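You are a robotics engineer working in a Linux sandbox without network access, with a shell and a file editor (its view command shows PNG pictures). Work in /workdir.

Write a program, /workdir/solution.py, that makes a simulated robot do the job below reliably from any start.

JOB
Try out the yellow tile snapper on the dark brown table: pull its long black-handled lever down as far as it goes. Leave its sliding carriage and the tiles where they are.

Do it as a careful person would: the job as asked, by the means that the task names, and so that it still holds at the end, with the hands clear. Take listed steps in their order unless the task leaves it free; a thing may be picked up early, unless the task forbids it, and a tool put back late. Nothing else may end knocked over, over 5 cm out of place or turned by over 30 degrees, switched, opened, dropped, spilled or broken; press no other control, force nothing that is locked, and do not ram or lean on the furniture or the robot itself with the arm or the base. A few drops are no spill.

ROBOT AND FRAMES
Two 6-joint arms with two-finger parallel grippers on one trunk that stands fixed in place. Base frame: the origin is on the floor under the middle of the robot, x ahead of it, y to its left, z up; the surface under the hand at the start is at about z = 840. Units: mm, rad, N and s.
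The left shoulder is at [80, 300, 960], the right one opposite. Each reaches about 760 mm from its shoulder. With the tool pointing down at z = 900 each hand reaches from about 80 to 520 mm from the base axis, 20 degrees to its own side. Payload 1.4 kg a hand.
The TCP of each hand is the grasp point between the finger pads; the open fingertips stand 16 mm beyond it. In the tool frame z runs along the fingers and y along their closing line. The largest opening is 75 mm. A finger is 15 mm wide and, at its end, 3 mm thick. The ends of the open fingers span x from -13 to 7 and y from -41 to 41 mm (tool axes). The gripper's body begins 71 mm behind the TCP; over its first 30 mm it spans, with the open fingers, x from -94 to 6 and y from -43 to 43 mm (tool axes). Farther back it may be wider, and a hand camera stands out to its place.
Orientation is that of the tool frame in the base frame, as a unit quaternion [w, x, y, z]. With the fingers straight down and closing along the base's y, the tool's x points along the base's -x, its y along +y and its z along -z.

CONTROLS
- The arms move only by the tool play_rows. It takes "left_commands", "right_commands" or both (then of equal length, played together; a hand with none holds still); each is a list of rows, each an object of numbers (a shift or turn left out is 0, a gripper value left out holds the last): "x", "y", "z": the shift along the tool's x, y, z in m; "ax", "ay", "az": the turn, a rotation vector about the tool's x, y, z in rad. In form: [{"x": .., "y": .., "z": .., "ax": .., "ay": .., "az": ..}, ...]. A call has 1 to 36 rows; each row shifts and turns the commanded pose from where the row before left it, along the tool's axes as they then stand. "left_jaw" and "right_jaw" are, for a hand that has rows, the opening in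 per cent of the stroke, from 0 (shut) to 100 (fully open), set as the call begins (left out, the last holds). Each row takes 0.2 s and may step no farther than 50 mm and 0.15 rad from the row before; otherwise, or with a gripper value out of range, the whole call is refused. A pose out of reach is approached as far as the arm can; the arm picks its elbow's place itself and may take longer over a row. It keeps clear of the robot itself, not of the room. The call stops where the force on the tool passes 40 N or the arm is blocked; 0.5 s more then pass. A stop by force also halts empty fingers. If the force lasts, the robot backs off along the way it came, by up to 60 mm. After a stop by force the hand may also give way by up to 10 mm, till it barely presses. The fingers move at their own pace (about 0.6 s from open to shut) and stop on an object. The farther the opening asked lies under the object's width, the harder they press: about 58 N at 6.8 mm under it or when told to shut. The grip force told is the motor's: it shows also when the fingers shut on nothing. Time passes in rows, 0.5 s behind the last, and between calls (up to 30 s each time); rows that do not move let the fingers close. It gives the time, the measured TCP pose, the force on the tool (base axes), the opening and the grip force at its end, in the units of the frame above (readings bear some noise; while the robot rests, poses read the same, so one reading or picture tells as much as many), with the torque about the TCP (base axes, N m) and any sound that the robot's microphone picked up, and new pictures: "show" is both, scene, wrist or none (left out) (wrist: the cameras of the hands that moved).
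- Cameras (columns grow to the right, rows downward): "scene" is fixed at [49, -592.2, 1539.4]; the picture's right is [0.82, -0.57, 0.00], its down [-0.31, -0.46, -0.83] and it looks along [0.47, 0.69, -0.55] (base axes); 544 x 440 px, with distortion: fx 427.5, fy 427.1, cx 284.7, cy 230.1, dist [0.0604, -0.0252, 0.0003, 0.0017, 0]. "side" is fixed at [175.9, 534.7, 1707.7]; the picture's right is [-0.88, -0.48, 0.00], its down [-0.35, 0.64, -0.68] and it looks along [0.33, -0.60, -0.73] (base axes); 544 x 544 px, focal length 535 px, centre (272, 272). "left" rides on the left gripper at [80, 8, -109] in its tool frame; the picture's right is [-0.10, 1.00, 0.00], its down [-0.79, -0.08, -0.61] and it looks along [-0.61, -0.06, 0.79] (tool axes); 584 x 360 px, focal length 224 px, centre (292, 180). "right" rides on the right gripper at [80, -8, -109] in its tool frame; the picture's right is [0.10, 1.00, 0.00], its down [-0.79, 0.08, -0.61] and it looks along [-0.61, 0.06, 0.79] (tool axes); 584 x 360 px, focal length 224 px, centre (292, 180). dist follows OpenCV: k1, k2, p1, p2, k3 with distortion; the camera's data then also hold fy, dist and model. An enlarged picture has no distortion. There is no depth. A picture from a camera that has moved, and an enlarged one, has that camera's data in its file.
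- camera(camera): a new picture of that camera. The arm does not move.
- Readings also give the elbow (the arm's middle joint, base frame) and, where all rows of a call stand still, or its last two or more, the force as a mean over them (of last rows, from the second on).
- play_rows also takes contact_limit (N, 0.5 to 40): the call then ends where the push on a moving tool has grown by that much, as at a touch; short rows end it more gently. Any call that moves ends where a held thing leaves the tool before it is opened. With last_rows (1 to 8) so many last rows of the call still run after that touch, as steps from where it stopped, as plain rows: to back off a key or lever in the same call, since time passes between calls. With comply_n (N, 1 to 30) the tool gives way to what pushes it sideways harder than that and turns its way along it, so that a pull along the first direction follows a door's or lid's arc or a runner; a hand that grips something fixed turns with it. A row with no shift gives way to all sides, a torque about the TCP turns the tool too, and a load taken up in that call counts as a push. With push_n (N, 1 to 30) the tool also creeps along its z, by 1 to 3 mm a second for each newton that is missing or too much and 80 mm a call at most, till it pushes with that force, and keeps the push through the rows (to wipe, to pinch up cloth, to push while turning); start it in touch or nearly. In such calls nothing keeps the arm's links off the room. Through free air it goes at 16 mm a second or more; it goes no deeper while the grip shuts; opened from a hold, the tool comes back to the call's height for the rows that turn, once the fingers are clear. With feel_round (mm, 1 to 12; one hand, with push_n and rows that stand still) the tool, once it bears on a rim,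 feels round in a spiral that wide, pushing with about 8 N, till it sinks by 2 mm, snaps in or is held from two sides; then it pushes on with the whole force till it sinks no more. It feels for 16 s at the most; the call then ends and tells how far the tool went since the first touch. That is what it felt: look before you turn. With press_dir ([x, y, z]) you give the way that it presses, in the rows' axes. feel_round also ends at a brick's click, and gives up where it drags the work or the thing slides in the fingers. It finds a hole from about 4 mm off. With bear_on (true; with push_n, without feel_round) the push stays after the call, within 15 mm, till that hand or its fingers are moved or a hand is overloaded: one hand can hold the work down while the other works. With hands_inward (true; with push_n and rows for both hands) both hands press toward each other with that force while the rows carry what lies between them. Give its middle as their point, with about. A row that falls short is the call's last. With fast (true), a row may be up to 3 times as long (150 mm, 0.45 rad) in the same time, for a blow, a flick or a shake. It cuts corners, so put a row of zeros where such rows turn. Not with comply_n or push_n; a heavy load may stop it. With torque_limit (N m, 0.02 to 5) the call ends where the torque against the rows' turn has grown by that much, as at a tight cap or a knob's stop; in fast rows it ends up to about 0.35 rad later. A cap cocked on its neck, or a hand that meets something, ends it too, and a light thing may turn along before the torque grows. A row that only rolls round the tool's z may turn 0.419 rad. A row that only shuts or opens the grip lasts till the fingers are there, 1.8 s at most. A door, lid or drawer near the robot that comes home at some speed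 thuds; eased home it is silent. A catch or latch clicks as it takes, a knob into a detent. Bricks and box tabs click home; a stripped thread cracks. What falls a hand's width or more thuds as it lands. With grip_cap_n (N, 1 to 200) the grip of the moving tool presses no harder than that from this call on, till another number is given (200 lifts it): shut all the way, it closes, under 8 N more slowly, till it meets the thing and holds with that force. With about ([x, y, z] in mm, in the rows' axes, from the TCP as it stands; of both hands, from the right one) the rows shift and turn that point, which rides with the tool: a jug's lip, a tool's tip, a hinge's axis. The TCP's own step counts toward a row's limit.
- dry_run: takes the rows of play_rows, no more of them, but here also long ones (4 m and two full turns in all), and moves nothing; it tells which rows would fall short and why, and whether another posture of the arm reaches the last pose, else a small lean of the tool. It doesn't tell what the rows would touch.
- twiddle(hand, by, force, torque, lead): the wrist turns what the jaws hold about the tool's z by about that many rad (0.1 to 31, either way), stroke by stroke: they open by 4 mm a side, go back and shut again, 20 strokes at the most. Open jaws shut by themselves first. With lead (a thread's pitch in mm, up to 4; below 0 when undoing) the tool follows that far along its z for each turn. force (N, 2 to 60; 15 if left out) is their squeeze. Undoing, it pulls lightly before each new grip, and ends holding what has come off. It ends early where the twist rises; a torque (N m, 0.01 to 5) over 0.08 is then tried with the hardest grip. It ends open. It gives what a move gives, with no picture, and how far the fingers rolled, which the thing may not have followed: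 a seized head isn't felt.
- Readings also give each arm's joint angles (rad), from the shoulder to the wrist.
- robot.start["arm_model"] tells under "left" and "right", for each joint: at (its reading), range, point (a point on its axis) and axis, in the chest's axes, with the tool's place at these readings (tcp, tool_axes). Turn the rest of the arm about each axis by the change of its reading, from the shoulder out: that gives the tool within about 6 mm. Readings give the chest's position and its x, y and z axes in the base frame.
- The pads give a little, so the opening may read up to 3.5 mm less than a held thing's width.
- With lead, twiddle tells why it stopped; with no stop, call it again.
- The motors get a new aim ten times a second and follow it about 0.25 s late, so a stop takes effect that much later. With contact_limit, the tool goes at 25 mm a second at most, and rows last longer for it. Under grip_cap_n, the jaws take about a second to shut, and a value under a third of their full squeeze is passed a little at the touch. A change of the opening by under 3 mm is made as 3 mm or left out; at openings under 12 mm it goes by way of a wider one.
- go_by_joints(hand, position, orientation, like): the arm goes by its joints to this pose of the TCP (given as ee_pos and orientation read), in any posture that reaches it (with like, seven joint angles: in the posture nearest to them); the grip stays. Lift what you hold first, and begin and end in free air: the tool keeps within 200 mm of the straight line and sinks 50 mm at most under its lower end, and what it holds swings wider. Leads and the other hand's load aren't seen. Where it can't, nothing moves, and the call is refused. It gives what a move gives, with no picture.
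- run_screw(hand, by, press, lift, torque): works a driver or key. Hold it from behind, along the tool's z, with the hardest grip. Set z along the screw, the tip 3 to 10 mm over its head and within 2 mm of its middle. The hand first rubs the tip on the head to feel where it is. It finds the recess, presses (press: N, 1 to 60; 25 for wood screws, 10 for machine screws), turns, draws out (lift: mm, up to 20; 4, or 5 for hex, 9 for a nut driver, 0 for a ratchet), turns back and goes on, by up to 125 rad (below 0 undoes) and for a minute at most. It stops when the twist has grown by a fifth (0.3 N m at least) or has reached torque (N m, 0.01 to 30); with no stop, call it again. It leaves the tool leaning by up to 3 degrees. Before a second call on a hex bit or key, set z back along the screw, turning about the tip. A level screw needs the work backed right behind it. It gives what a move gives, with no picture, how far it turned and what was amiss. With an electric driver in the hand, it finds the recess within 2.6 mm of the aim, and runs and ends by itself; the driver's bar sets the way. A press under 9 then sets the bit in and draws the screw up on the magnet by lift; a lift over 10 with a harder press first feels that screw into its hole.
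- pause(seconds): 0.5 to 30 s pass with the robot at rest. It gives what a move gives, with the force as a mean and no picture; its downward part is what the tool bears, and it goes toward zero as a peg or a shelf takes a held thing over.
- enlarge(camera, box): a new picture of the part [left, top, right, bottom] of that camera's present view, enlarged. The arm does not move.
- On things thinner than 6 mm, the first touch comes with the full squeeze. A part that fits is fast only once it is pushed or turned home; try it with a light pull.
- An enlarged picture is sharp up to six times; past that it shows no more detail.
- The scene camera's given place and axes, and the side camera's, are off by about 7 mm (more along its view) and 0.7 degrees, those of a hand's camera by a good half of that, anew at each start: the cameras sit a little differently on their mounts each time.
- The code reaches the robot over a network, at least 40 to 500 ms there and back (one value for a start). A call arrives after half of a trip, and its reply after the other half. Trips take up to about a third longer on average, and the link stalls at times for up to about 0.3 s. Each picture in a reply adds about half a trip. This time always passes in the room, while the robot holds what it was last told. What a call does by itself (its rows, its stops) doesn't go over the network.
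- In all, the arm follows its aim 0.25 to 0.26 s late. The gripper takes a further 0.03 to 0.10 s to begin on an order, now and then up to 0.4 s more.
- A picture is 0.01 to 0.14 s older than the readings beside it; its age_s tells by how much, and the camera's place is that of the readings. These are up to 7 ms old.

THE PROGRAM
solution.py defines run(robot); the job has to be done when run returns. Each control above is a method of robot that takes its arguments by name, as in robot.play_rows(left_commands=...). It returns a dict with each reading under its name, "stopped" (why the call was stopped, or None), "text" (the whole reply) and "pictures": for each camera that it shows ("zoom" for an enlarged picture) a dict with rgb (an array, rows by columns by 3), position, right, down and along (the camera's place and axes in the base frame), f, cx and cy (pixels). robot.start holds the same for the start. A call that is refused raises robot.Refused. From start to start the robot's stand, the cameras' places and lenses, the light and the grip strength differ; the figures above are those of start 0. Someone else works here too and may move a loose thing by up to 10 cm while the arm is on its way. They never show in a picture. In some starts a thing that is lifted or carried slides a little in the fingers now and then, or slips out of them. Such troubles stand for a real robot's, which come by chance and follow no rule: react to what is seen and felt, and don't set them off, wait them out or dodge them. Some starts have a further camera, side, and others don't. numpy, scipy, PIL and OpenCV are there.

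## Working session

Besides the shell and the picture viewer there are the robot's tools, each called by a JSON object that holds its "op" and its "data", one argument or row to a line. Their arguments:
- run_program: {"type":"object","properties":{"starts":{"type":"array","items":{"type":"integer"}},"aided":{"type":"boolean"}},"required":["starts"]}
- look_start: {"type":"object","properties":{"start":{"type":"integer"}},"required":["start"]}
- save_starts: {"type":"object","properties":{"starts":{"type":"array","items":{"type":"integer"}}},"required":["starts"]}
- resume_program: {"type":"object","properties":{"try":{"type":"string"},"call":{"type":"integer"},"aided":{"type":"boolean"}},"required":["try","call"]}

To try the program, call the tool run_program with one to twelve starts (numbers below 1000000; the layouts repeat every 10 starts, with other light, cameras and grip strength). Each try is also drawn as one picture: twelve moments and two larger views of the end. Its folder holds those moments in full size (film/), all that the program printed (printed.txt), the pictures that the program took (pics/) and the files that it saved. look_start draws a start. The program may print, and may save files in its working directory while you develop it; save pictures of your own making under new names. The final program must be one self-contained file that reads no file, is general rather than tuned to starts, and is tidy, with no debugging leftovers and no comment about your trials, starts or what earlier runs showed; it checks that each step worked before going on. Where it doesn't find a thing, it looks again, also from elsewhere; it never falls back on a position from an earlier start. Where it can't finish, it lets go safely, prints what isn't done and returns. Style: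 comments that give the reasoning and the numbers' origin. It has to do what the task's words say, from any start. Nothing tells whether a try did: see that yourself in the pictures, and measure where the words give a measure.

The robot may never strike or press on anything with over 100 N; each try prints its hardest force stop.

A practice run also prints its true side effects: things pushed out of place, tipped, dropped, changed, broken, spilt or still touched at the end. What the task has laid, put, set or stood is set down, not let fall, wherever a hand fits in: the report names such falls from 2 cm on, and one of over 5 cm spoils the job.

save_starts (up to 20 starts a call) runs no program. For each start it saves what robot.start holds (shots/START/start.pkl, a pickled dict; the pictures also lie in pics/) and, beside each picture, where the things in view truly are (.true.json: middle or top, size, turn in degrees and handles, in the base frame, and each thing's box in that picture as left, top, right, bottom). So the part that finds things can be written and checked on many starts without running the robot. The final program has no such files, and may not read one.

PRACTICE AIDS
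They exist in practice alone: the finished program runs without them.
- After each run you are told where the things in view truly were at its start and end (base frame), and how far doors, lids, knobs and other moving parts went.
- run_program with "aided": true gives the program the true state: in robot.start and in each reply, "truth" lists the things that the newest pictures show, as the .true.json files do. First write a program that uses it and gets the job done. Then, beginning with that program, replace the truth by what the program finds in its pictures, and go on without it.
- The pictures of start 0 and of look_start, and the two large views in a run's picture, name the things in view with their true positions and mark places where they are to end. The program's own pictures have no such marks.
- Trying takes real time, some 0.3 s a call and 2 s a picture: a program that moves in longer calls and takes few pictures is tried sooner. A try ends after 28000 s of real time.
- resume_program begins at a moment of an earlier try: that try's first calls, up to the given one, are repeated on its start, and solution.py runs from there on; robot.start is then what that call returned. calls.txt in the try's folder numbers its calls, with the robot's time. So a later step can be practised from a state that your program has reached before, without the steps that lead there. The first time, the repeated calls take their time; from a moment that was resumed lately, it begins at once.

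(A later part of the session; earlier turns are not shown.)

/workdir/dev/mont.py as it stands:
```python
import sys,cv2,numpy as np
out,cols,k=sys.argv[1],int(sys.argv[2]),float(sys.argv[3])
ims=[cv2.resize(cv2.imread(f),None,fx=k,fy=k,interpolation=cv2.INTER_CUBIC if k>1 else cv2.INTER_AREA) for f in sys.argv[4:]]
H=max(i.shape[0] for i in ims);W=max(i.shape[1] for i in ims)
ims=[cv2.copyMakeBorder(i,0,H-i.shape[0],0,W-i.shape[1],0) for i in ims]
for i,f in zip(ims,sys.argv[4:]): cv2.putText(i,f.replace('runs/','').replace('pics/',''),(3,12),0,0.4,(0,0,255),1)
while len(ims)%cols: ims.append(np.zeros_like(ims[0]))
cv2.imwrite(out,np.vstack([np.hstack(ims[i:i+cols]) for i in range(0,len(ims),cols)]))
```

{"op": "run_program", "data": {
  "starts": [1100,2201,3302,4403,5504,6605,7706,8807,9908,10009,11111,12124]
}}

```text
start 1100: the program ran to its end; ended at 43 s after 13 calls; force stops 0; side effects: none; picture: runs/010_start1100/film.png
truly, at the start (base frame, mm): snapper lever middle [618.0, -12.0, 995.0], turned to -0.0 degrees (shut 0.0, open 22.0); marked tile middle [418.0, -220.0, 844.0], turned -90.0 degrees; tiled sample board middle [488.0, 350.0, 850.0], turned -90.0 degrees; marked tile middle [418.0, -50.0, 844.0], turned -90.0 degrees; snapper carriage middle [618.0, -110.0, 935.0], slid to 0.0 (shut 0.0, open 150.0); rinse pail middle [768.0, 350.0, 886.0], turned -90.0 degrees; mixing pail middle [428.0, 720.0, 906.0], turned -90.0 degrees; water beaker middle [758.0, 530.0, 916.0], turned -90.0 degrees; tile spacer box middle [828.0, -210.0, 866.0], turned -85.0 degrees
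truly, at the end (base frame, mm): snapper lever middle [618.0, -13.0, 995.0], turned to -0.0 degrees (shut 0.0, open 22.0); marked tile middle [418.0, -220.0, 844.0], turned -90.0 degrees; tiled sample board middle [488.0, 350.0, 850.0], turned -90.0 degrees; marked tile middle [418.0, -50.0, 844.0], turned -90.0 degrees; snapper carriage middle [618.0, -110.0, 935.0], slid to 0.2 (shut 0.0, open 150.0); rinse pail middle [768.0, 350.0, 886.0], turned -90.0 degrees; mixing pail middle [428.0, 720.0, 906.0], turned -90.0 degrees; water beaker middle [758.0, 530.0, 916.0], turned -90.0 degrees; tile spacer box middle [828.0, -210.0, 866.0], turned -85.0 degrees
truly, parts that move: snapper lever turns from 0 (shut) to 22 (open) degrees: -0 at the start, -0 to 22 on the way, -0 at the end; snapper carriage slides from 0 (shut) to 150 (open) mm: 0 at the start, 0 to 0.2 on the way, 0.2 at the end
The lever went down by 22.1 degrees, to its stop.
The carriage stayed in its place.

start 2201: the program ran to its end; ended at 51 s after 16 calls; force stops 0; side effects: none; picture: runs/010_start2201/film.png
truly, at the start (base frame, mm): snapper lever middle [668.0, -12.0, 995.0], turned to -0.0 degrees (shut 0.0, open 22.0); marked tile middle [468.0, -220.0, 844.0], turned -90.0 degrees; tiled sample board middle [538.0, 350.0, 850.0], turned -90.0 degrees; marked tile middle [468.0, -50.0, 844.0], turned -90.0 degrees; snapper carriage middle [668.0, -110.0, 935.0], slid to 0.0 (shut 0.0, open 150.0); mixing pail middle [478.0, 720.0, 906.0], turned -90.0 degrees; rinse pail middle [818.0, 350.0, 886.0], turned -90.0 degrees
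truly, at the end (base frame, mm): snapper lever middle [668.0, -13.0, 995.0], turned to -0.0 degrees (shut 0.0, open 22.0); marked tile middle [468.0, -220.0, 844.0], turned -90.0 degrees; tiled sample board middle [538.0, 350.0, 850.0], turned -90.0 degrees; marked tile middle [468.0, -50.0, 844.0], turned -90.0 degrees; snapper carriage middle [668.0, -110.0, 935.0], slid to 0.2 (shut 0.0, open 150.0); mixing pail middle [478.0, 720.0, 906.0], turned -90.0 degrees; rinse pail middle [818.0, 350.0, 886.0], turned -90.0 degrees
truly, parts that move: snapper lever turns from 0 (shut) to 22 (open) degrees: -0 at the start, -0 to 22 on the way, -0 at the end; snapper carriage slides from 0 (shut) to 150 (open) mm: 0 at the start, 0 to 0.2 on the way, 0.2 at the end
The lever went down by 22.0 degrees, to its stop.
The carriage stayed in its place.

start 3302: the program ran to its end; ended at 51 s after 14 calls; force stops 0; side effects: none; picture: runs/010_start3302/film.png
truly, at the start (base frame, mm): snapper lever middle [668.0, 38.0, 995.0], turned to -0.0 degrees (shut 0.0, open 22.0); marked tile middle [468.0, -170.0, 844.0], turned -90.0 degrees; tiled sample board middle [538.0, 400.0, 850.0], turned -90.0 degrees; marked tile middle [468.0, 0.0, 844.0], turned -90.0 degrees; snapper carriage middle [668.0, -60.0, 935.0], slid to 0.0 (shut 0.0, open 150.0); rinse pail middle [818.0, 400.0, 886.0], turned -90.0 degrees
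truly, at the end (base frame, mm): snapper lever middle [668.0, 38.0, 995.0], turned to -0.0 degrees (shut 0.0, open 22.0); marked tile middle [468.0, -170.0, 844.0], turned -90.0 degrees; tiled sample board middle [538.0, 400.0, 850.0], turned -90.0 degrees; marked tile middle [468.0, 0.0, 844.0], turned -90.0 degrees; snapper carriage middle [668.0, -60.0, 935.0], slid to 0.1 (shut 0.0, open 150.0); rinse pail middle [818.0, 400.0, 886.0], turned -90.0 degrees
truly, parts that move: snapper lever turns from 0 (shut) to 22 (open) degrees: -0 at the start, -0 to 22 on the way, -0 at the end; snapper carriage slides from 0 (shut) to 150 (open) mm: 0 at the start, 0 to 0.1 on the way, 0.1 at the end
The lever went down by 21.7 degrees, to its stop.
The carriage stayed in its place.

start 4403: the program ran to its end; ended at 49 s after 14 calls; force stops 0; side effects: none; picture: runs/010_start4403/film.png
truly, at the start (base frame, mm): snapper lever middle [618.0, -12.0, 995.0], turned to -0.0 degrees (shut 0.0, open 22.0); marked tile middle [418.0, -220.0, 844.0], turned -90.0 degrees; tiled sample board middle [488.0, 350.0, 850.0], turned -90.0 degrees; marked tile middle [418.0, -50.0, 844.0], turned -90.0 degrees; snapper carriage middle [618.0, -110.0, 935.0], slid to 0.0 (shut 0.0, open 150.0); rinse pail middle [768.0, 350.0, 886.0], turned -90.0 degrees; mixing pail middle [428.0, 720.0, 906.0], turned -90.0 degrees; water beaker middle [758.0, 530.0, 916.0], turned -90.0 degrees; tile spacer box middle [828.0, -210.0, 866.0], turned -85.0 degrees
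truly, at the end (base frame, mm): snapper lever middle [618.0, -12.0, 995.0], turned to -0.0 degrees (shut 0.0, open 22.0); marked tile middle [418.0, -220.0, 844.0], turned -90.0 degrees; tiled sample board middle [488.0, 350.0, 850.0], turned -90.0 degrees; marked tile middle [418.0, -50.0, 844.0], turned -90.0 degrees; snapper carriage middle [618.0, -110.0, 935.0], slid to 0.1 (shut 0.0, open 150.0); rinse pail middle [768.0, 350.0, 886.0], turned -90.0 degrees; mixing pail middle [428.0, 720.0, 906.0], turned -90.0 degrees; water beaker middle [758.0, 530.0, 916.0], turned -90.0 degrees; tile spacer box middle [828.0, -210.0, 866.0], turned -85.0 degrees
truly, parts that move: snapper lever turns from 0 (shut) to 22 (open) degrees: -0 at the start, -0 to 22 on the way, -0 at the end; snapper carriage slides from 0 (shut) to 150 (open) mm: 0 at the start, 0 to 0.1 on the way, 0.1 at the end
The lever went down by 22.0 degrees, to its stop.
The carriage stayed in its place.

start 5504: the program ran to its end; ended at 56 s after 15 calls; force stops 0; side effects: none; picture: runs/010_start5504/film.png
truly, at the start (base frame, mm): snapper lever middle [668.0, -12.0, 995.0], turned to -0.0 degrees (shut 0.0, open 22.0); marked tile middle [468.0, -220.0, 844.0], turned -90.0 degrees; tiled sample board middle [538.0, 350.0, 850.0], turned -90.0 degrees; marked tile middle [468.0, -50.0, 844.0], turned -90.0 degrees; snapper carriage middle [668.0, -110.0, 935.0], slid to 0.0 (shut 0.0, open 150.0); rinse pail middle [818.0, 350.0, 886.0], turned -90.0 degrees; mixing pail middle [478.0, 720.0, 906.0], turned -90.0 degrees
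truly, at the end (base frame, mm): snapper lever middle [668.0, -13.0, 995.0], turned to -0.0 degrees (shut 0.0, open 22.0); marked tile middle [468.0, -220.0, 844.0], turned -90.0 degrees; tiled sample board middle [538.0, 350.0, 850.0], turned -90.0 degrees; marked tile middle [468.0, -50.0, 844.0], turned -90.0 degrees; snapper carriage middle [668.0, -110.0, 935.0], slid to 0.2 (shut 0.0, open 150.0); mixing pail middle [478.0, 720.0, 906.0], turned -90.0 degrees; rinse pail middle [818.0, 350.0, 886.0], turned -90.0 degrees
truly, parts that move: snapper lever turns from 0 (shut) to 22 (open) degrees: -0 at the start, -0 to 22 on the way, -0 at the end; snapper carriage slides from 0 (shut) to 150 (open) mm: 0 at the start, 0 to 0.2 on the way, 0.2 at the end
The lever went down by 22.1 degrees, to its stop.
The carriage stayed in its place.

start 6605: the program ran to its end; ended at 46 s after 13 calls; force stops 0; side effects: none; picture: runs/010_start6605/film.png
truly, at the start (base frame, mm): snapper lever middle [668.0, 38.0, 995.0], turned to -0.0 degrees (shut 0.0, open 22.0); marked tile middle [468.0, -170.0, 844.0], turned -90.0 degrees; tiled sample board middle [538.0, 400.0, 850.0], turned -90.0 degrees; marked tile middle [468.0, 0.0, 844.0], turned -90.0 degrees; snapper carriage middle [668.0, -60.0, 935.0], slid to 0.0 (shut 0.0, open 150.0); rinse pail middle [818.0, 400.0, 886.0], turned -90.0 degrees
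truly, at the end (base frame, mm): snapper lever middle [668.0, 37.0, 995.0], turned to -0.0 degrees (shut 0.0, open 22.0); marked tile middle [468.0, -170.0, 844.0], turned -90.0 degrees; tiled sample board middle [538.0, 400.0, 850.0], turned -90.0 degrees; marked tile middle [468.0, 0.0, 844.0], turned -90.0 degrees; snapper carriage middle [668.0, -60.0, 935.0], slid to 0.3 (shut 0.0, open 150.0); rinse pail middle [818.0, 400.0, 886.0], turned -90.0 degrees
truly, parts that move: snapper lever turns from 0 (shut) to 22 (open) degrees: -0 at the start, -0 to 22 on the way, -0 at the end; snapper carriage slides from 0 (shut) to 150 (open) mm: 0 at the start, 0 to 0.3 on the way, 0.3 at the end
The lever went down by 21.6 degrees, to its stop.
The carriage stayed in its place.

start 7706: the program ran to its end; ended at 54 s after 14 calls; force stops 0; side effects: none; picture: runs/010_start7706/film.png
truly, at the start (base frame, mm): snapper lever middle [618.0, -12.0, 995.0], turned to -0.0 degrees (shut 0.0, open 22.0); marked tile middle [418.0, -220.0, 844.0], turned -90.0 degrees; tiled sample board middle [488.0, 350.0, 850.0], turned -90.0 degrees; marked tile middle [418.0, -50.0, 844.0], turned -90.0 degrees; snapper carriage middle [618.0, -110.0, 935.0], slid to 0.0 (shut 0.0, open 150.0); rinse pail middle [768.0, 350.0, 886.0], turned -90.0 degrees; mixing pail middle [428.0, 720.0, 906.0], turned -90.0 degrees; water beaker middle [758.0, 530.0, 916.0], turned -90.0 degrees; tile spacer box middle [828.0, -210.0, 866.0], turned -85.0 degrees
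truly, at the end (base frame, mm): snapper lever middle [618.0, -13.0, 995.0], turned to -0.0 degrees (shut 0.0, open 22.0); marked tile middle [418.0, -220.0, 844.0], turned -90.0 degrees; tiled sample board middle [488.0, 350.0, 850.0], turned -90.0 degrees; marked tile middle [418.0, -50.0, 844.0], turned -90.0 degrees; snapper carriage middle [618.0, -110.0, 935.0], slid to 0.5 (shut 0.0, open 150.0); rinse pail middle [768.0, 350.0, 886.0], turned -90.0 degrees; mixing pail middle [428.0, 720.0, 906.0], turned -90.0 degrees; water beaker middle [758.0, 530.0, 916.0], turned -90.0 degrees; tile spacer box middle [828.0, -210.0, 866.0], turned -85.0 degrees
truly, parts that move: snapper lever turns from 0 (shut) to 22 (open) degrees: -0 at the start, -0 to 22 on the way, -0 at the end; snapper carriage slides from 0 (shut) to 150 (open) mm: 0 at the start, 0 to 0.5 on the way, 0.5 at the end
The lever went down by 22.1 degrees, to its stop.
The carriage stayed in its place.

start 8807: the program ran to its end; ended at 41 s after 13 calls; force stops 0; side effects: none; picture: runs/010_start8807/film.png
truly, at the start (base frame, mm): snapper lever middle [668.0, -12.0, 995.0], turned to -0.0 degrees (shut 0.0, open 22.0); marked tile middle [468.0, -220.0, 844.0], turned -90.0 degrees; tiled sample board middle [538.0, 350.0, 850.0], turned -90.0 degrees; marked tile middle [468.0, -50.0, 844.0], turned -90.0 degrees; snapper carriage middle [668.0, -110.0, 935.0], slid to 0.0 (shut 0.0, open 150.0); rinse pail middle [818.0, 350.0, 886.0], turned -90.0 degrees; mixing pail middle [478.0, 720.0, 906.0], turned -90.0 degrees
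truly, at the end (base frame, mm): snapper lever middle [668.0, -13.0, 995.0], turned to -0.0 degrees (shut 0.0, open 22.0); marked tile middle [468.0, -220.0, 844.0], turned -90.0 degrees; tiled sample board middle [538.0, 350.0, 850.0], turned -90.0 degrees; marked tile middle [468.0, -50.0, 844.0], turned -90.0 degrees; snapper carriage middle [668.0, -110.0, 935.0], slid to 0.3 (shut 0.0, open 150.0); rinse pail middle [818.0, 350.0, 886.0], turned -90.0 degrees; mixing pail middle [478.0, 720.0, 906.0], turned -90.0 degrees
truly, parts that move: snapper lever turns from 0 (shut) to 22 (open) degrees: -0 at the start, -0 to 22 on the way, -0 at the end; snapper carriage slides from 0 (shut) to 150 (open) mm: 0 at the start, 0 to 0.3 on the way, 0.3 at the end
The lever went down by 22.0 degrees, to its stop.
The carriage stayed in its place.

start 9908: the program ran to its end; ended at 53 s after 14 calls; force stops 0; side effects: none; picture: runs/010_start9908/film.png
truly, at the start (base frame, mm): snapper lever middle [668.0, 38.0, 995.0], turned to -0.0 degrees (shut 0.0, open 22.0); marked tile middle [468.0, -170.0, 844.0], turned -90.0 degrees; tiled sample board middle [538.0, 400.0, 850.0], turned -90.0 degrees; marked tile middle [468.0, 0.0, 844.0], turned -90.0 degrees; snapper carriage middle [668.0, -60.0, 935.0], slid to 0.0 (shut 0.0, open 150.0); rinse pail middle [818.0, 400.0, 886.0], turned -90.0 degrees
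truly, at the end (base frame, mm): snapper lever middle [668.0, 37.0, 995.0], turned to -0.0 degrees (shut 0.0, open 22.0); marked tile middle [468.0, -170.0, 844.0], turned -90.0 degrees; tiled sample board middle [538.0, 400.0, 850.0], turned -90.0 degrees; marked tile middle [468.0, 0.0, 844.0], turned -90.0 degrees; snapper carriage middle [668.0, -60.0, 935.0], slid to 0.2 (shut 0.0, open 150.0); rinse pail middle [818.0, 400.0, 886.0], turned -90.0 degrees
truly, parts that move: snapper lever turns from 0 (shut) to 22 (open) degrees: -0 at the start, -0 to 22 on the way, -0 at the end; snapper carriage slides from 0 (shut) to 150 (open) mm: 0 at the start, 0 to 0.2 on the way, 0.2 at the end
The lever went down by 22.0 degrees, to its stop.
The carriage stayed in its place.

start 10009: the program ran to its end; ended at 45 s after 13 calls; force stops 0; side effects: none; picture: runs/010_start10009/film.png
truly, at the start (base frame, mm): snapper lever middle [618.0, -12.0, 995.0], turned to -0.0 degrees (shut 0.0, open 22.0); marked tile middle [418.0, -220.0, 844.0], turned -90.0 degrees; tiled sample board middle [488.0, 350.0, 850.0], turned -90.0 degrees; marked tile middle [418.0, -50.0, 844.0], turned -90.0 degrees; snapper carriage middle [618.0, -110.0, 935.0], slid to 0.0 (shut 0.0, open 150.0); rinse pail middle [768.0, 350.0, 886.0], turned -90.0 degrees; mixing pail middle [428.0, 720.0, 906.0], turned -90.0 degrees; water beaker middle [758.0, 530.0, 916.0], turned -90.0 degrees; tile spacer box middle [828.0, -210.0, 866.0], turned -85.0 degrees
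truly, at the end (base frame, mm): snapper lever middle [618.0, -13.0, 995.0], turned to -0.0 degrees (shut 0.0, open 22.0); marked tile middle [418.0, -220.0, 844.0], turned -90.0 degrees; tiled sample board middle [488.0, 350.0, 850.0], turned -90.0 degrees; marked tile middle [418.0, -50.0, 844.0], turned -90.0 degrees; snapper carriage middle [618.0, -110.0, 935.0], slid to 0.1 (shut 0.0, open 150.0); rinse pail middle [768.0, 350.0, 886.0], turned -90.0 degrees; mixing pail middle [428.0, 720.0, 906.0], turned -90.0 degrees; water beaker middle [758.0, 530.0, 916.0], turned -90.0 degrees; tile spacer box middle [828.0, -210.0, 866.0], turned -85.0 degrees
truly, parts that move: snapper lever turns from 0 (shut) to 22 (open) degrees: -0 at the start, -0 to 22 on the way, -0 at the end; snapper carriage slides from 0 (shut) to 150 (open) mm: 0 at the start, 0 to 0.1 on the way, 0.1 at the end
The lever went down by 21.7 degrees, to its stop.
The carriage stayed in its place.

start 11111: the program ran to its end; ended at 45 s after 14 calls; force stops 0; side effects: none; picture: runs/010_start11111/film.png
truly, at the start (base frame, mm): snapper lever middle [668.0, -12.0, 995.0], turned to -0.0 degrees (shut 0.0, open 22.0); marked tile middle [468.0, -220.0, 844.0], turned -90.0 degrees; tiled sample board middle [538.0, 350.0, 850.0], turned -90.0 degrees; marked tile middle [468.0, -50.0, 844.0], turned -90.0 degrees; snapper carriage middle [668.0, -110.0, 935.0], slid to 0.0 (shut 0.0, open 150.0); rinse pail middle [818.0, 350.0, 886.0], turned -90.0 degrees; mixing pail middle [478.0, 720.0, 906.0], turned -90.0 degrees
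truly, at the end (base frame, mm): snapper lever middle [668.0, -13.0, 995.0], turned to -0.0 degrees (shut 0.0, open 22.0); marked tile middle [468.0, -220.0, 844.0], turned -90.0 degrees; tiled sample board middle [538.0, 350.0, 850.0], turned -90.0 degrees; marked tile middle [468.0, -50.0, 844.0], turned -90.0 degrees; snapper carriage middle [668.0, -110.0, 935.0], slid to 0.2 (shut 0.0, open 150.0); rinse pail middle [818.0, 350.0, 886.0], turned -90.0 degrees; mixing pail middle [478.0, 720.0, 906.0], turned -90.0 degrees
truly, parts that move: snapper lever turns from 0 (shut) to 22 (open) degrees: -0 at the start, -0 to 22 on the way, -0 at the end; snapper carriage slides from 0 (shut) to 150 (open) mm: 0 at the start, 0 to 0.2 on the way, 0.2 at the end
The lever went down by 22.0 degrees, to its stop.
The carriage stayed in its place.

start 12124: the program ran to its end; ended at 51 s after 14 calls; force stops 0; side effects: none; picture: runs/010_start12124/film.png
truly, at the start (base frame, mm): snapper lever middle [668.0, -12.0, 995.0], turned to -0.0 degrees (shut 0.0, open 22.0); marked tile middle [468.0, -220.0, 844.0], turned -90.0 degrees; tiled sample board middle [538.0, 350.0, 850.0], turned -90.0 degrees; marked tile middle [468.0, -50.0, 844.0], turned -90.0 degrees; snapper carriage middle [668.0, -110.0, 935.0], slid to 0.0 (shut 0.0, open 150.0); rinse pail middle [818.0, 350.0, 886.0], turned -90.0 degrees; mixing pail middle [478.0, 720.0, 906.0], turned -90.0 degrees
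truly, at the end (base frame, mm): snapper lever middle [668.0, -13.0, 995.0], turned to -0.0 degrees (shut 0.0, open 22.0); marked tile middle [468.0, -220.0, 844.0], turned -90.0 degrees; tiled sample board middle [538.0, 350.0, 850.0], turned -90.0 degrees; marked tile middle [468.0, -50.0, 844.0], turned -90.0 degrees; snapper carriage middle [668.0, -110.0, 935.0], slid to 0.3 (shut 0.0, open 150.0); mixing pail middle [478.0, 720.0, 906.0], turned -90.0 degrees; rinse pail middle [818.0, 350.0, 886.0], turned -90.0 degrees
truly, parts that move: snapper lever turns from 0 (shut) to 22 (open) degrees: -0 at the start, -0 to 22 on the way, -0 at the end; snapper carriage slides from 0 (shut) to 150 (open) mm: 0 at the start, 0 to 0.3 on the way, 0.3 at the end
The lever went down by 22.3 degrees, to its stop.
The carriage stayed in its place.
```

```bash
cd /workdir && python dev/mont.py dev/c.jpg 4 0.55 $(for d in runs/010_start*; do ls $d/pics/*left.png | tail -2 | head -1; done)
```

```text
(no output)
```

View /workdir/dev/c.jpg

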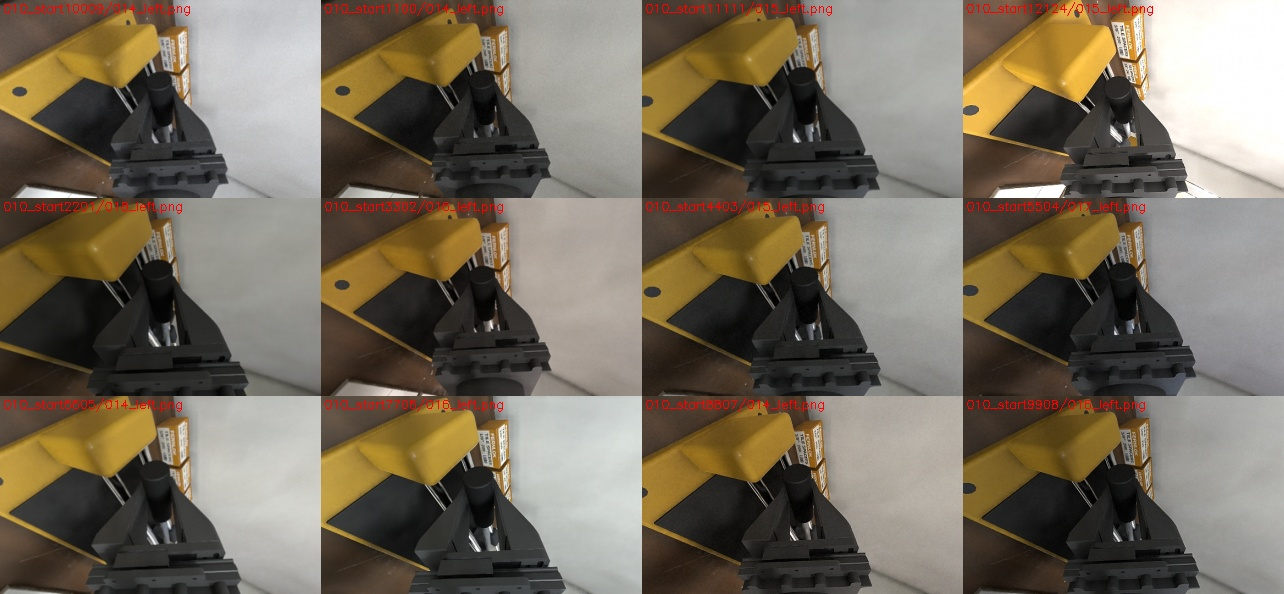

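View /workdir/runs/010_start7706/film.png

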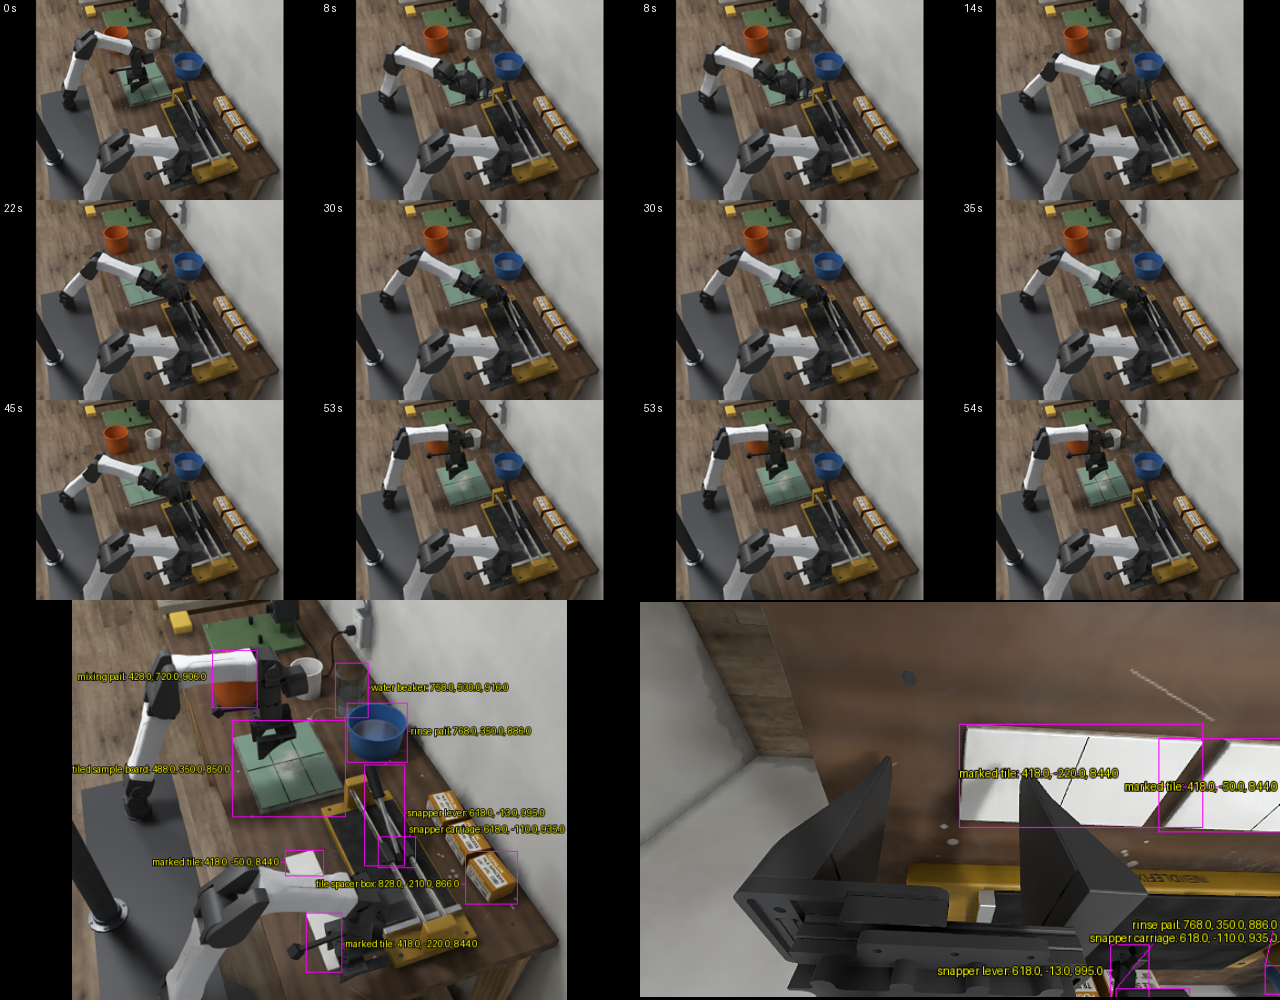

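{"op": "run_program", "data": {
  "starts": [314150,271821,161802,141423,577214,693145,230256,918277,456788,867539,707101,999994]
}}

```text
start 314150: the program ran to its end; ended at 47 s after 14 calls; force stops 0; side effects: none; picture: runs/011_start314150/film.png
truly, at the start (base frame, mm): snapper lever middle [618.0, -12.0, 995.0], turned to -0.0 degrees (shut 0.0, open 22.0); marked tile middle [418.0, -220.0, 844.0], turned -90.0 degrees; tiled sample board middle [488.0, 350.0, 850.0], turned -90.0 degrees; marked tile middle [418.0, -50.0, 844.0], turned -90.0 degrees; snapper carriage middle [618.0, -110.0, 935.0], slid to 0.0 (shut 0.0, open 150.0); rinse pail middle [768.0, 350.0, 886.0], turned -90.0 degrees; mixing pail middle [428.0, 720.0, 906.0], turned -90.0 degrees; water beaker middle [758.0, 530.0, 916.0], turned -90.0 degrees; tile spacer box middle [828.0, -210.0, 866.0], turned -85.0 degrees
truly, at the end (base frame, mm): snapper lever middle [618.0, -13.0, 995.0], turned to -0.0 degrees (shut 0.0, open 22.0); marked tile middle [418.0, -220.0, 844.0], turned -90.0 degrees; tiled sample board middle [488.0, 350.0, 850.0], turned -90.0 degrees; marked tile middle [418.0, -50.0, 844.0], turned -90.0 degrees; snapper carriage middle [618.0, -110.0, 935.0], slid to 0.1 (shut 0.0, open 150.0); rinse pail middle [768.0, 350.0, 886.0], turned -90.0 degrees; mixing pail middle [428.0, 720.0, 906.0], turned -90.0 degrees; water beaker middle [758.0, 530.0, 916.0], turned -90.0 degrees; tile spacer box middle [828.0, -210.0, 866.0], turned -85.0 degrees
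truly, parts that move: snapper lever turns from 0 (shut) to 22 (open) degrees: -0 at the start, -0 to 22 on the way, -0 at the end; snapper carriage slides from 0 (shut) to 150 (open) mm: 0 at the start, 0 to 0.1 on the way, 0.1 at the end
The lever went down by 22.0 degrees, to its stop.
The carriage stayed in its place.

start 271821: the program ran to its end; ended at 63 s after 16 calls; force stops 0; side effects: none; picture: runs/011_start271821/film.png
truly, at the start (base frame, mm): snapper lever middle [668.0, -12.0, 995.0], turned to -0.0 degrees (shut 0.0, open 22.0); marked tile middle [468.0, -220.0, 844.0], turned -90.0 degrees; tiled sample board middle [538.0, 350.0, 850.0], turned -90.0 degrees; marked tile middle [468.0, -50.0, 844.0], turned -90.0 degrees; snapper carriage middle [668.0, -110.0, 935.0], slid to 0.0 (shut 0.0, open 150.0); mixing pail middle [478.0, 720.0, 906.0], turned -90.0 degrees; rinse pail middle [818.0, 350.0, 886.0], turned -90.0 degrees
truly, at the end (base frame, mm): snapper lever middle [668.0, -13.0, 995.0], turned to -0.0 degrees (shut 0.0, open 22.0); marked tile middle [468.0, -220.0, 844.0], turned -90.0 degrees; tiled sample board middle [538.0, 350.0, 850.0], turned -90.0 degrees; marked tile middle [468.0, -50.0, 844.0], turned -90.0 degrees; snapper carriage middle [668.0, -110.0, 935.0], slid to 0.4 (shut 0.0, open 150.0); mixing pail middle [478.0, 720.0, 906.0], turned -90.0 degrees; rinse pail middle [818.0, 350.0, 886.0], turned -90.0 degrees
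truly, parts that move: snapper lever turns from 0 (shut) to 22 (open) degrees: -0 at the start, -0 to 22 on the way, -0 at the end; snapper carriage slides from 0 (shut) to 150 (open) mm: 0 at the start, 0 to 0.4 on the way, 0.4 at the end
The lever went down by 22.0 degrees, to its stop.
The carriage stayed in its place.

start 161802: the program ran to its end; ended at 44 s after 13 calls; force stops 0; side effects: none; picture: runs/011_start161802/film.png
truly, at the start (base frame, mm): snapper lever middle [668.0, 38.0, 995.0], turned to -0.0 degrees (shut 0.0, open 22.0); marked tile middle [468.0, -170.0, 844.0], turned -90.0 degrees; tiled sample board middle [538.0, 400.0, 850.0], turned -90.0 degrees; marked tile middle [468.0, 0.0, 844.0], turned -90.0 degrees; snapper carriage middle [668.0, -60.0, 935.0], slid to 0.0 (shut 0.0, open 150.0); rinse pail middle [818.0, 400.0, 886.0], turned -90.0 degrees
truly, at the end (base frame, mm): snapper lever middle [668.0, 37.0, 995.0], turned to -0.0 degrees (shut 0.0, open 22.0); marked tile middle [468.0, -170.0, 844.0], turned -90.0 degrees; tiled sample board middle [538.0, 400.0, 850.0], turned -90.0 degrees; marked tile middle [468.0, 0.0, 844.0], turned -90.0 degrees; snapper carriage middle [668.0, -60.0, 935.0], slid to 0.2 (shut 0.0, open 150.0); rinse pail middle [818.0, 400.0, 886.0], turned -90.0 degrees
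truly, parts that move: snapper lever turns from 0 (shut) to 22 (open) degrees: -0 at the start, -0 to 22 on the way, -0 at the end; snapper carriage slides from 0 (shut) to 150 (open) mm: 0 at the start, 0 to 0.2 on the way, 0.2 at the end
The lever went down by 22.0 degrees, to its stop.
The carriage stayed in its place.

start 141423: the program ran to its end; ended at 41 s after 14 calls; force stops 0; side effects: none; picture: runs/011_start141423/film.png
truly, at the start (base frame, mm): snapper lever middle [618.0, -12.0, 995.0], turned to -0.0 degrees (shut 0.0, open 22.0); marked tile middle [418.0, -220.0, 844.0], turned -90.0 degrees; tiled sample board middle [488.0, 350.0, 850.0], turned -90.0 degrees; marked tile middle [418.0, -50.0, 844.0], turned -90.0 degrees; snapper carriage middle [618.0, -110.0, 935.0], slid to 0.0 (shut 0.0, open 150.0); rinse pail middle [768.0, 350.0, 886.0], turned -90.0 degrees; mixing pail middle [428.0, 720.0, 906.0], turned -90.0 degrees; water beaker middle [758.0, 530.0, 916.0], turned -90.0 degrees; tile spacer box middle [828.0, -210.0, 866.0], turned -85.0 degrees
truly, at the end (base frame, mm): snapper lever middle [618.0, -13.0, 995.0], turned to -0.0 degrees (shut 0.0, open 22.0); marked tile middle [418.0, -220.0, 844.0], turned -90.0 degrees; tiled sample board middle [488.0, 350.0, 850.0], turned -90.0 degrees; marked tile middle [418.0, -50.0, 844.0], turned -90.0 degrees; snapper carriage middle [618.0, -110.0, 935.0], slid to 0.2 (shut 0.0, open 150.0); rinse pail middle [768.0, 350.0, 886.0], turned -90.0 degrees; mixing pail middle [428.0, 720.0, 906.0], turned -90.0 degrees; water beaker middle [758.0, 530.0, 916.0], turned -90.0 degrees; tile spacer box middle [828.0, -210.0, 866.0], turned -85.0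 degrees
truly, parts that move: snapper lever turns from 0 (shut) to 22 (open) degrees: -0 at the start, -0 to 22 on the way, -0 at the end; snapper carriage slides from 0 (shut) to 150 (open) mm: 0 at the start, 0 to 0.2 on the way, 0.2 at the end
The lever went down by 21.8 degrees, to its stop.
The carriage stayed in its place.

start 577214: the program ran to its end; ended at 47 s after 14 calls; force stops 0; side effects: none; picture: runs/011_start577214/film.png
truly, at the start (base frame, mm): snapper lever middle [668.0, -12.0, 995.0], turned to -0.0 degrees (shut 0.0, open 22.0); marked tile middle [468.0, -220.0, 844.0], turned -90.0 degrees; tiled sample board middle [538.0, 350.0, 850.0], turned -90.0 degrees; marked tile middle [468.0, -50.0, 844.0], turned -90.0 degrees; snapper carriage middle [668.0, -110.0, 935.0], slid to 0.0 (shut 0.0, open 150.0); rinse pail middle [818.0, 350.0, 886.0], turned -90.0 degrees; mixing pail middle [478.0, 720.0, 906.0], turned -90.0 degrees
truly, at the end (base frame, mm): snapper lever middle [668.0, -13.0, 995.0], turned to -0.0 degrees (shut 0.0, open 22.0); marked tile middle [468.0, -220.0, 844.0], turned -90.0 degrees; tiled sample board middle [538.0, 350.0, 850.0], turned -90.0 degrees; marked tile middle [468.0, -50.0, 844.0], turned -90.0 degrees; snapper carriage middle [668.0, -110.0, 935.0], slid to 0.3 (shut 0.0, open 150.0); rinse pail middle [818.0, 350.0, 886.0], turned -90.0 degrees; mixing pail middle [478.0, 720.0, 906.0], turned -90.0 degrees
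truly, parts that move: snapper lever turns from 0 (shut) to 22 (open) degrees: -0 at the start, -0 to 22 on the way, -0 at the end; snapper carriage slides from 0 (shut) to 150 (open) mm: 0 at the start, 0 to 0.3 on the way, 0.3 at the end
The lever went down by 21.8 degrees, to its stop.
The carriage stayed in its place.

start 693145: the program ran to its end; ended at 47 s after 13 calls; force stops 0; side effects: none; picture: runs/011_start693145/film.png
truly, at the start (base frame, mm): snapper lever middle [668.0, 38.0, 995.0], turned to -0.0 degrees (shut 0.0, open 22.0); marked tile middle [468.0, -170.0, 844.0], turned -90.0 degrees; tiled sample board middle [538.0, 400.0, 850.0], turned -90.0 degrees; marked tile middle [468.0, 0.0, 844.0], turned -90.0 degrees; snapper carriage middle [668.0, -60.0, 935.0], slid to 0.0 (shut 0.0, open 150.0); rinse pail middle [818.0, 400.0, 886.0], turned -90.0 degrees
truly, at the end (base frame, mm): snapper lever middle [668.0, 37.0, 995.0], turned to -0.0 degrees (shut 0.0, open 22.0); marked tile middle [468.0, -170.0, 844.0], turned -90.0 degrees; tiled sample board middle [538.0, 400.0, 850.0], turned -90.0 degrees; marked tile middle [468.0, 0.0, 844.0], turned -90.0 degrees; snapper carriage middle [668.0, -60.0, 935.0], slid to 0.3 (shut 0.0, open 150.0); rinse pail middle [818.0, 400.0, 886.0], turned -90.0 degrees
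truly, parts that move: snapper lever turns from 0 (shut) to 22 (open) degrees: -0 at the start, -0 to 22 on the way, -0 at the end; snapper carriage slides from 0 (shut) to 150 (open) mm: 0 at the start, 0 to 0.3 on the way, 0.3 at the end
The lever went down by 21.9 degrees, to its stop.
The carriage stayed in its place.

start 230256: the program ran to its end; ended at 49 s after 14 calls; force stops 0; side effects: none; picture: runs/011_start230256/film.png
truly, at the start (base frame, mm): snapper lever middle [618.0, -12.0, 995.0], turned to -0.0 degrees (shut 0.0, open 22.0); marked tile middle [418.0, -220.0, 844.0], turned -90.0 degrees; tiled sample board middle [488.0, 350.0, 850.0], turned -90.0 degrees; marked tile middle [418.0, -50.0, 844.0], turned -90.0 degrees; snapper carriage middle [618.0, -110.0, 935.0], slid to 0.0 (shut 0.0, open 150.0); rinse pail middle [768.0, 350.0, 886.0], turned -90.0 degrees; mixing pail middle [428.0, 720.0, 906.0], turned -90.0 degrees; water beaker middle [758.0, 530.0, 916.0], turned -90.0 degrees; tile spacer box middle [828.0, -210.0, 866.0], turned -85.0 degrees; grout powder tub middle [658.0, 670.0, 891.0], turned -90.0 degrees
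truly, at the end (base frame, mm): snapper lever middle [618.0, -13.0, 995.0], turned to -0.0 degrees (shut 0.0, open 22.0); marked tile middle [418.0, -220.0, 844.0], turned -90.0 degrees; tiled sample board middle [488.0, 350.0, 850.0], turned -90.0 degrees; marked tile middle [418.0, -50.0, 844.0], turned -90.0 degrees; snapper carriage middle [618.0, -110.0, 935.0], slid to 0.1 (shut 0.0, open 150.0); rinse pail middle [768.0, 350.0, 886.0], turned -90.0 degrees; mixing pail middle [428.0, 720.0, 906.0], turned -90.0 degrees; water beaker middle [758.0, 530.0, 916.0], turned -90.0 degrees; tile spacer box middle [828.0, -210.0, 866.0], turned -85.0 degrees
truly, parts that move: snapper lever turns from 0 (shut) to 22 (open) degrees: -0 at the start, -0 to 22 on the way, -0 at the end; snapper carriage slides from 0 (shut) to 150 (open) mm: 0 at the start, 0 to 0.1 on the way, 0.1 at the end
The lever went down by 21.9 degrees, to its stop.
The carriage stayed in its place.

start 918277: the program ran to its end; ended at 48 s after 14 calls; force stops 0; side effects: none; picture: runs/011_start918277/film.png
truly, at the start (base frame, mm): snapper lever middle [668.0, -12.0, 995.0], turned to -0.0 degrees (shut 0.0, open 22.0); marked tile middle [468.0, -220.0, 844.0], turned -90.0 degrees; tiled sample board middle [538.0, 350.0, 850.0], turned -90.0 degrees; marked tile middle [468.0, -50.0, 844.0], turned -90.0 degrees; snapper carriage middle [668.0, -110.0, 935.0], slid to 0.0 (shut 0.0, open 150.0); rinse pail middle [818.0, 350.0, 886.0], turned -90.0 degrees; mixing pail middle [478.0, 720.0, 906.0], turned -90.0 degrees
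truly, at the end (base frame, mm): snapper lever middle [668.0, -13.0, 995.0], turned to -0.0 degrees (shut 0.0, open 22.0); marked tile middle [468.0, -220.0, 844.0], turned -90.0 degrees; tiled sample board middle [538.0, 350.0, 850.0], turned -90.0 degrees; marked tile middle [468.0, -50.0, 844.0], turned -90.0 degrees; snapper carriage middle [668.0, -110.0, 935.0], slid to 0.1 (shut 0.0, open 150.0); mixing pail middle [478.0, 720.0, 906.0], turned -90.0 degrees; rinse pail middle [818.0, 350.0, 886.0], turned -90.0 degrees
truly, parts that move: snapper lever turns from 0 (shut) to 22 (open) degrees: -0 at the start, -0 to 22 on the way, -0 at the end; snapper carriage slides from 0 (shut) to 150 (open) mm: 0 at the start, 0 to 0.1 on the way, 0.1 at the end
The lever went down by 22.2 degrees, to its stop.
The carriage stayed in its place.

start 456788: the program ran to its end; ended at 42 s after 14 calls; force stops 0; side effects: none; picture: runs/011_start456788/film.png
truly, at the start (base frame, mm): snapper lever middle [668.0, 38.0, 995.0], turned to -0.0 degrees (shut 0.0, open 22.0); marked tile middle [468.0, -170.0, 844.0], turned -90.0 degrees; tiled sample board middle [538.0, 400.0, 850.0], turned -90.0 degrees; marked tile middle [468.0, 0.0, 844.0], turned -90.0 degrees; snapper carriage middle [668.0, -60.0, 935.0], slid to 0.0 (shut 0.0, open 150.0); rinse pail middle [818.0, 400.0, 886.0], turned -90.0 degrees
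truly, at the end (base frame, mm): snapper lever middle [668.0, 37.0, 995.0], turned to -0.0 degrees (shut 0.0, open 22.0); marked tile middle [468.0, -170.0, 844.0], turned -90.0 degrees; tiled sample board middle [538.0, 400.0, 850.0], turned -90.0 degrees; marked tile middle [468.0, 0.0, 844.0], turned -90.0 degrees; snapper carriage middle [668.0, -60.0, 935.0], slid to 0.2 (shut 0.0, open 150.0); rinse pail middle [818.0, 400.0, 886.0], turned -90.0 degrees
truly, parts that move: snapper lever turns from 0 (shut) to 22 (open) degrees: -0 at the start, -0 to 22 on the way, -0 at the end; snapper carriage slides from 0 (shut) to 150 (open) mm: 0 at the start, 0 to 0.2 on the way, 0.2 at the end
The lever went down by 21.9 degrees, to its stop.
The carriage stayed in its place.

start 867539: the program ran to its end; ended at 51 s after 15 calls; force stops 0; side effects: none; picture: runs/011_start867539/film.png
truly, at the start (base frame, mm): snapper lever middle [618.0, -12.0, 995.0], turned to -0.0 degrees (shut 0.0, open 22.0); marked tile middle [418.0, -220.0, 844.0], turned -90.0 degrees; tiled sample board middle [488.0, 350.0, 850.0], turned -90.0 degrees; marked tile middle [418.0, -50.0, 844.0], turned -90.0 degrees; snapper carriage middle [618.0, -110.0, 935.0], slid to 0.0 (shut 0.0, open 150.0); rinse pail middle [768.0, 350.0, 886.0], turned -90.0 degrees; mixing pail middle [428.0, 720.0, 906.0], turned -90.0 degrees; water beaker middle [758.0, 530.0, 916.0], turned -90.0 degrees; tile spacer box middle [828.0, -210.0, 866.0], turned -85.0 degrees
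truly, at the end (base frame, mm): snapper lever middle [618.0, -13.0, 995.0], turned to -0.0 degrees (shut 0.0, open 22.0); marked tile middle [418.0, -220.0, 844.0], turned -90.0 degrees; tiled sample board middle [488.0, 350.0, 850.0], turned -90.0 degrees; marked tile middle [418.0, -50.0, 844.0], turned -90.0 degrees; snapper carriage middle [618.0, -111.0, 935.0], slid to 0.5 (shut 0.0, open 150.0); rinse pail middle [768.0, 350.0, 886.0], turned -90.0 degrees; mixing pail middle [428.0, 720.0, 906.0], turned -90.0 degrees; water beaker middle [758.0, 530.0, 916.0], turned -90.0 degrees; tile spacer box middle [828.0, -210.0, 866.0], turned -85.0 degrees
truly, parts that move: snapper lever turns from 0 (shut) to 22 (open) degrees: -0 at the start, -0 to 22 on the way, -0 at the end; snapper carriage slides from 0 (shut) to 150 (open) mm: 0 at the start, 0 to 0.5 on the way, 0.5 at the end
The lever went down by 22.0 degrees, to its stop.
The carriage stayed in its place.

start 707101: the program ran to its end; ended at 50 s after 15 calls; force stops 0; side effects: none; picture: runs/011_start707101/film.png
truly, at the start (base frame, mm): snapper lever middle [668.0, -12.0, 995.0], turned to -0.0 degrees (shut 0.0, open 22.0); marked tile middle [468.0, -220.0, 844.0], turned -90.0 degrees; tiled sample board middle [538.0, 350.0, 850.0], turned -90.0 degrees; marked tile middle [468.0, -50.0, 844.0], turned -90.0 degrees; snapper carriage middle [668.0, -110.0, 935.0], slid to 0.0 (shut 0.0, open 150.0); rinse pail middle [818.0, 350.0, 886.0], turned -90.0 degrees; mixing pail middle [478.0, 720.0, 906.0], turned -90.0 degrees
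truly, at the end (base frame, mm): snapper lever middle [668.0, -13.0, 995.0], turned to -0.0 degrees (shut 0.0, open 22.0); marked tile middle [468.0, -220.0, 844.0], turned -90.0 degrees; tiled sample board middle [538.0, 350.0, 850.0], turned -90.0 degrees; marked tile middle [468.0, -50.0, 844.0], turned -90.0 degrees; snapper carriage middle [668.0, -110.0, 935.0], slid to 0.3 (shut 0.0, open 150.0); mixing pail middle [478.0, 720.0, 906.0], turned -90.0 degrees; rinse pail middle [818.0, 350.0, 886.0], turned -90.0 degrees
truly, parts that move: snapper lever turns from 0 (shut) to 22 (open) degrees: -0 at the start, -0 to 22 on the way, -0 at the end; snapper carriage slides from 0 (shut) to 150 (open) mm: 0 at the start, 0 to 0.3 on the way, 0.3 at the end
The lever went down by 22.0 degrees, to its stop.
The carriage stayed in its place.

start 999994: the program ran to its end; ended at 45 s after 14 calls; force stops 0; side effects: none; picture: runs/011_start999994/film.png
truly, at the start (base frame, mm): snapper lever middle [668.0, -12.0, 995.0], turned to -0.0 degrees (shut 0.0, open 22.0); marked tile middle [468.0, -220.0, 844.0], turned -90.0 degrees; tiled sample board middle [538.0, 350.0, 850.0], turned -90.0 degrees; marked tile middle [468.0, -50.0, 844.0], turned -90.0 degrees; snapper carriage middle [668.0, -110.0, 935.0], slid to 0.0 (shut 0.0, open 150.0); rinse pail middle [818.0, 350.0, 886.0], turned -90.0 degrees; mixing pail middle [478.0, 720.0, 906.0], turned -90.0 degrees
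truly, at the end (base frame, mm): snapper lever middle [668.0, -13.0, 995.0], turned to -0.0 degrees (shut 0.0, open 22.0); marked tile middle [468.0, -220.0, 844.0], turned -90.0 degrees; tiled sample board middle [538.0, 350.0, 850.0], turned -90.0 degrees; marked tile middle [468.0, -50.0, 844.0], turned -90.0 degrees; snapper carriage middle [668.0, -110.0, 935.0], slid to 0.2 (shut 0.0, open 150.0); rinse pail middle [818.0, 350.0, 886.0], turned -90.0 degrees; mixing pail middle [478.0, 720.0, 906.0], turned -90.0 degrees
truly, parts that move: snapper lever turns from 0 (shut) to 22 (open) degrees: -0 at the start, -0 to 22 on the way, -0 at the end; snapper carriage slides from 0 (shut) to 150 (open) mm: 0 at the start, 0 to 0.2 on the way, 0.2 at the end
The lever went down by 21.7 degrees, to its stop.
The carriage stayed in its place.
```

```bash
cd /workdir && md5sum solution.py runs/011_start999994/solution.py runs/010_start1100/solution.py; grep -n -i -E "truth|pickle|open\(|debug|trial|earlier" solution.py
```

```text
5b3f8d350fc814d84429838aeb42319e  solution.py
5b3f8d350fc814d84429838aeb42319e  runs/011_start999994/solution.py
5b3f8d350fc814d84429838aeb42319e  runs/010_start1100/solution.py
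```

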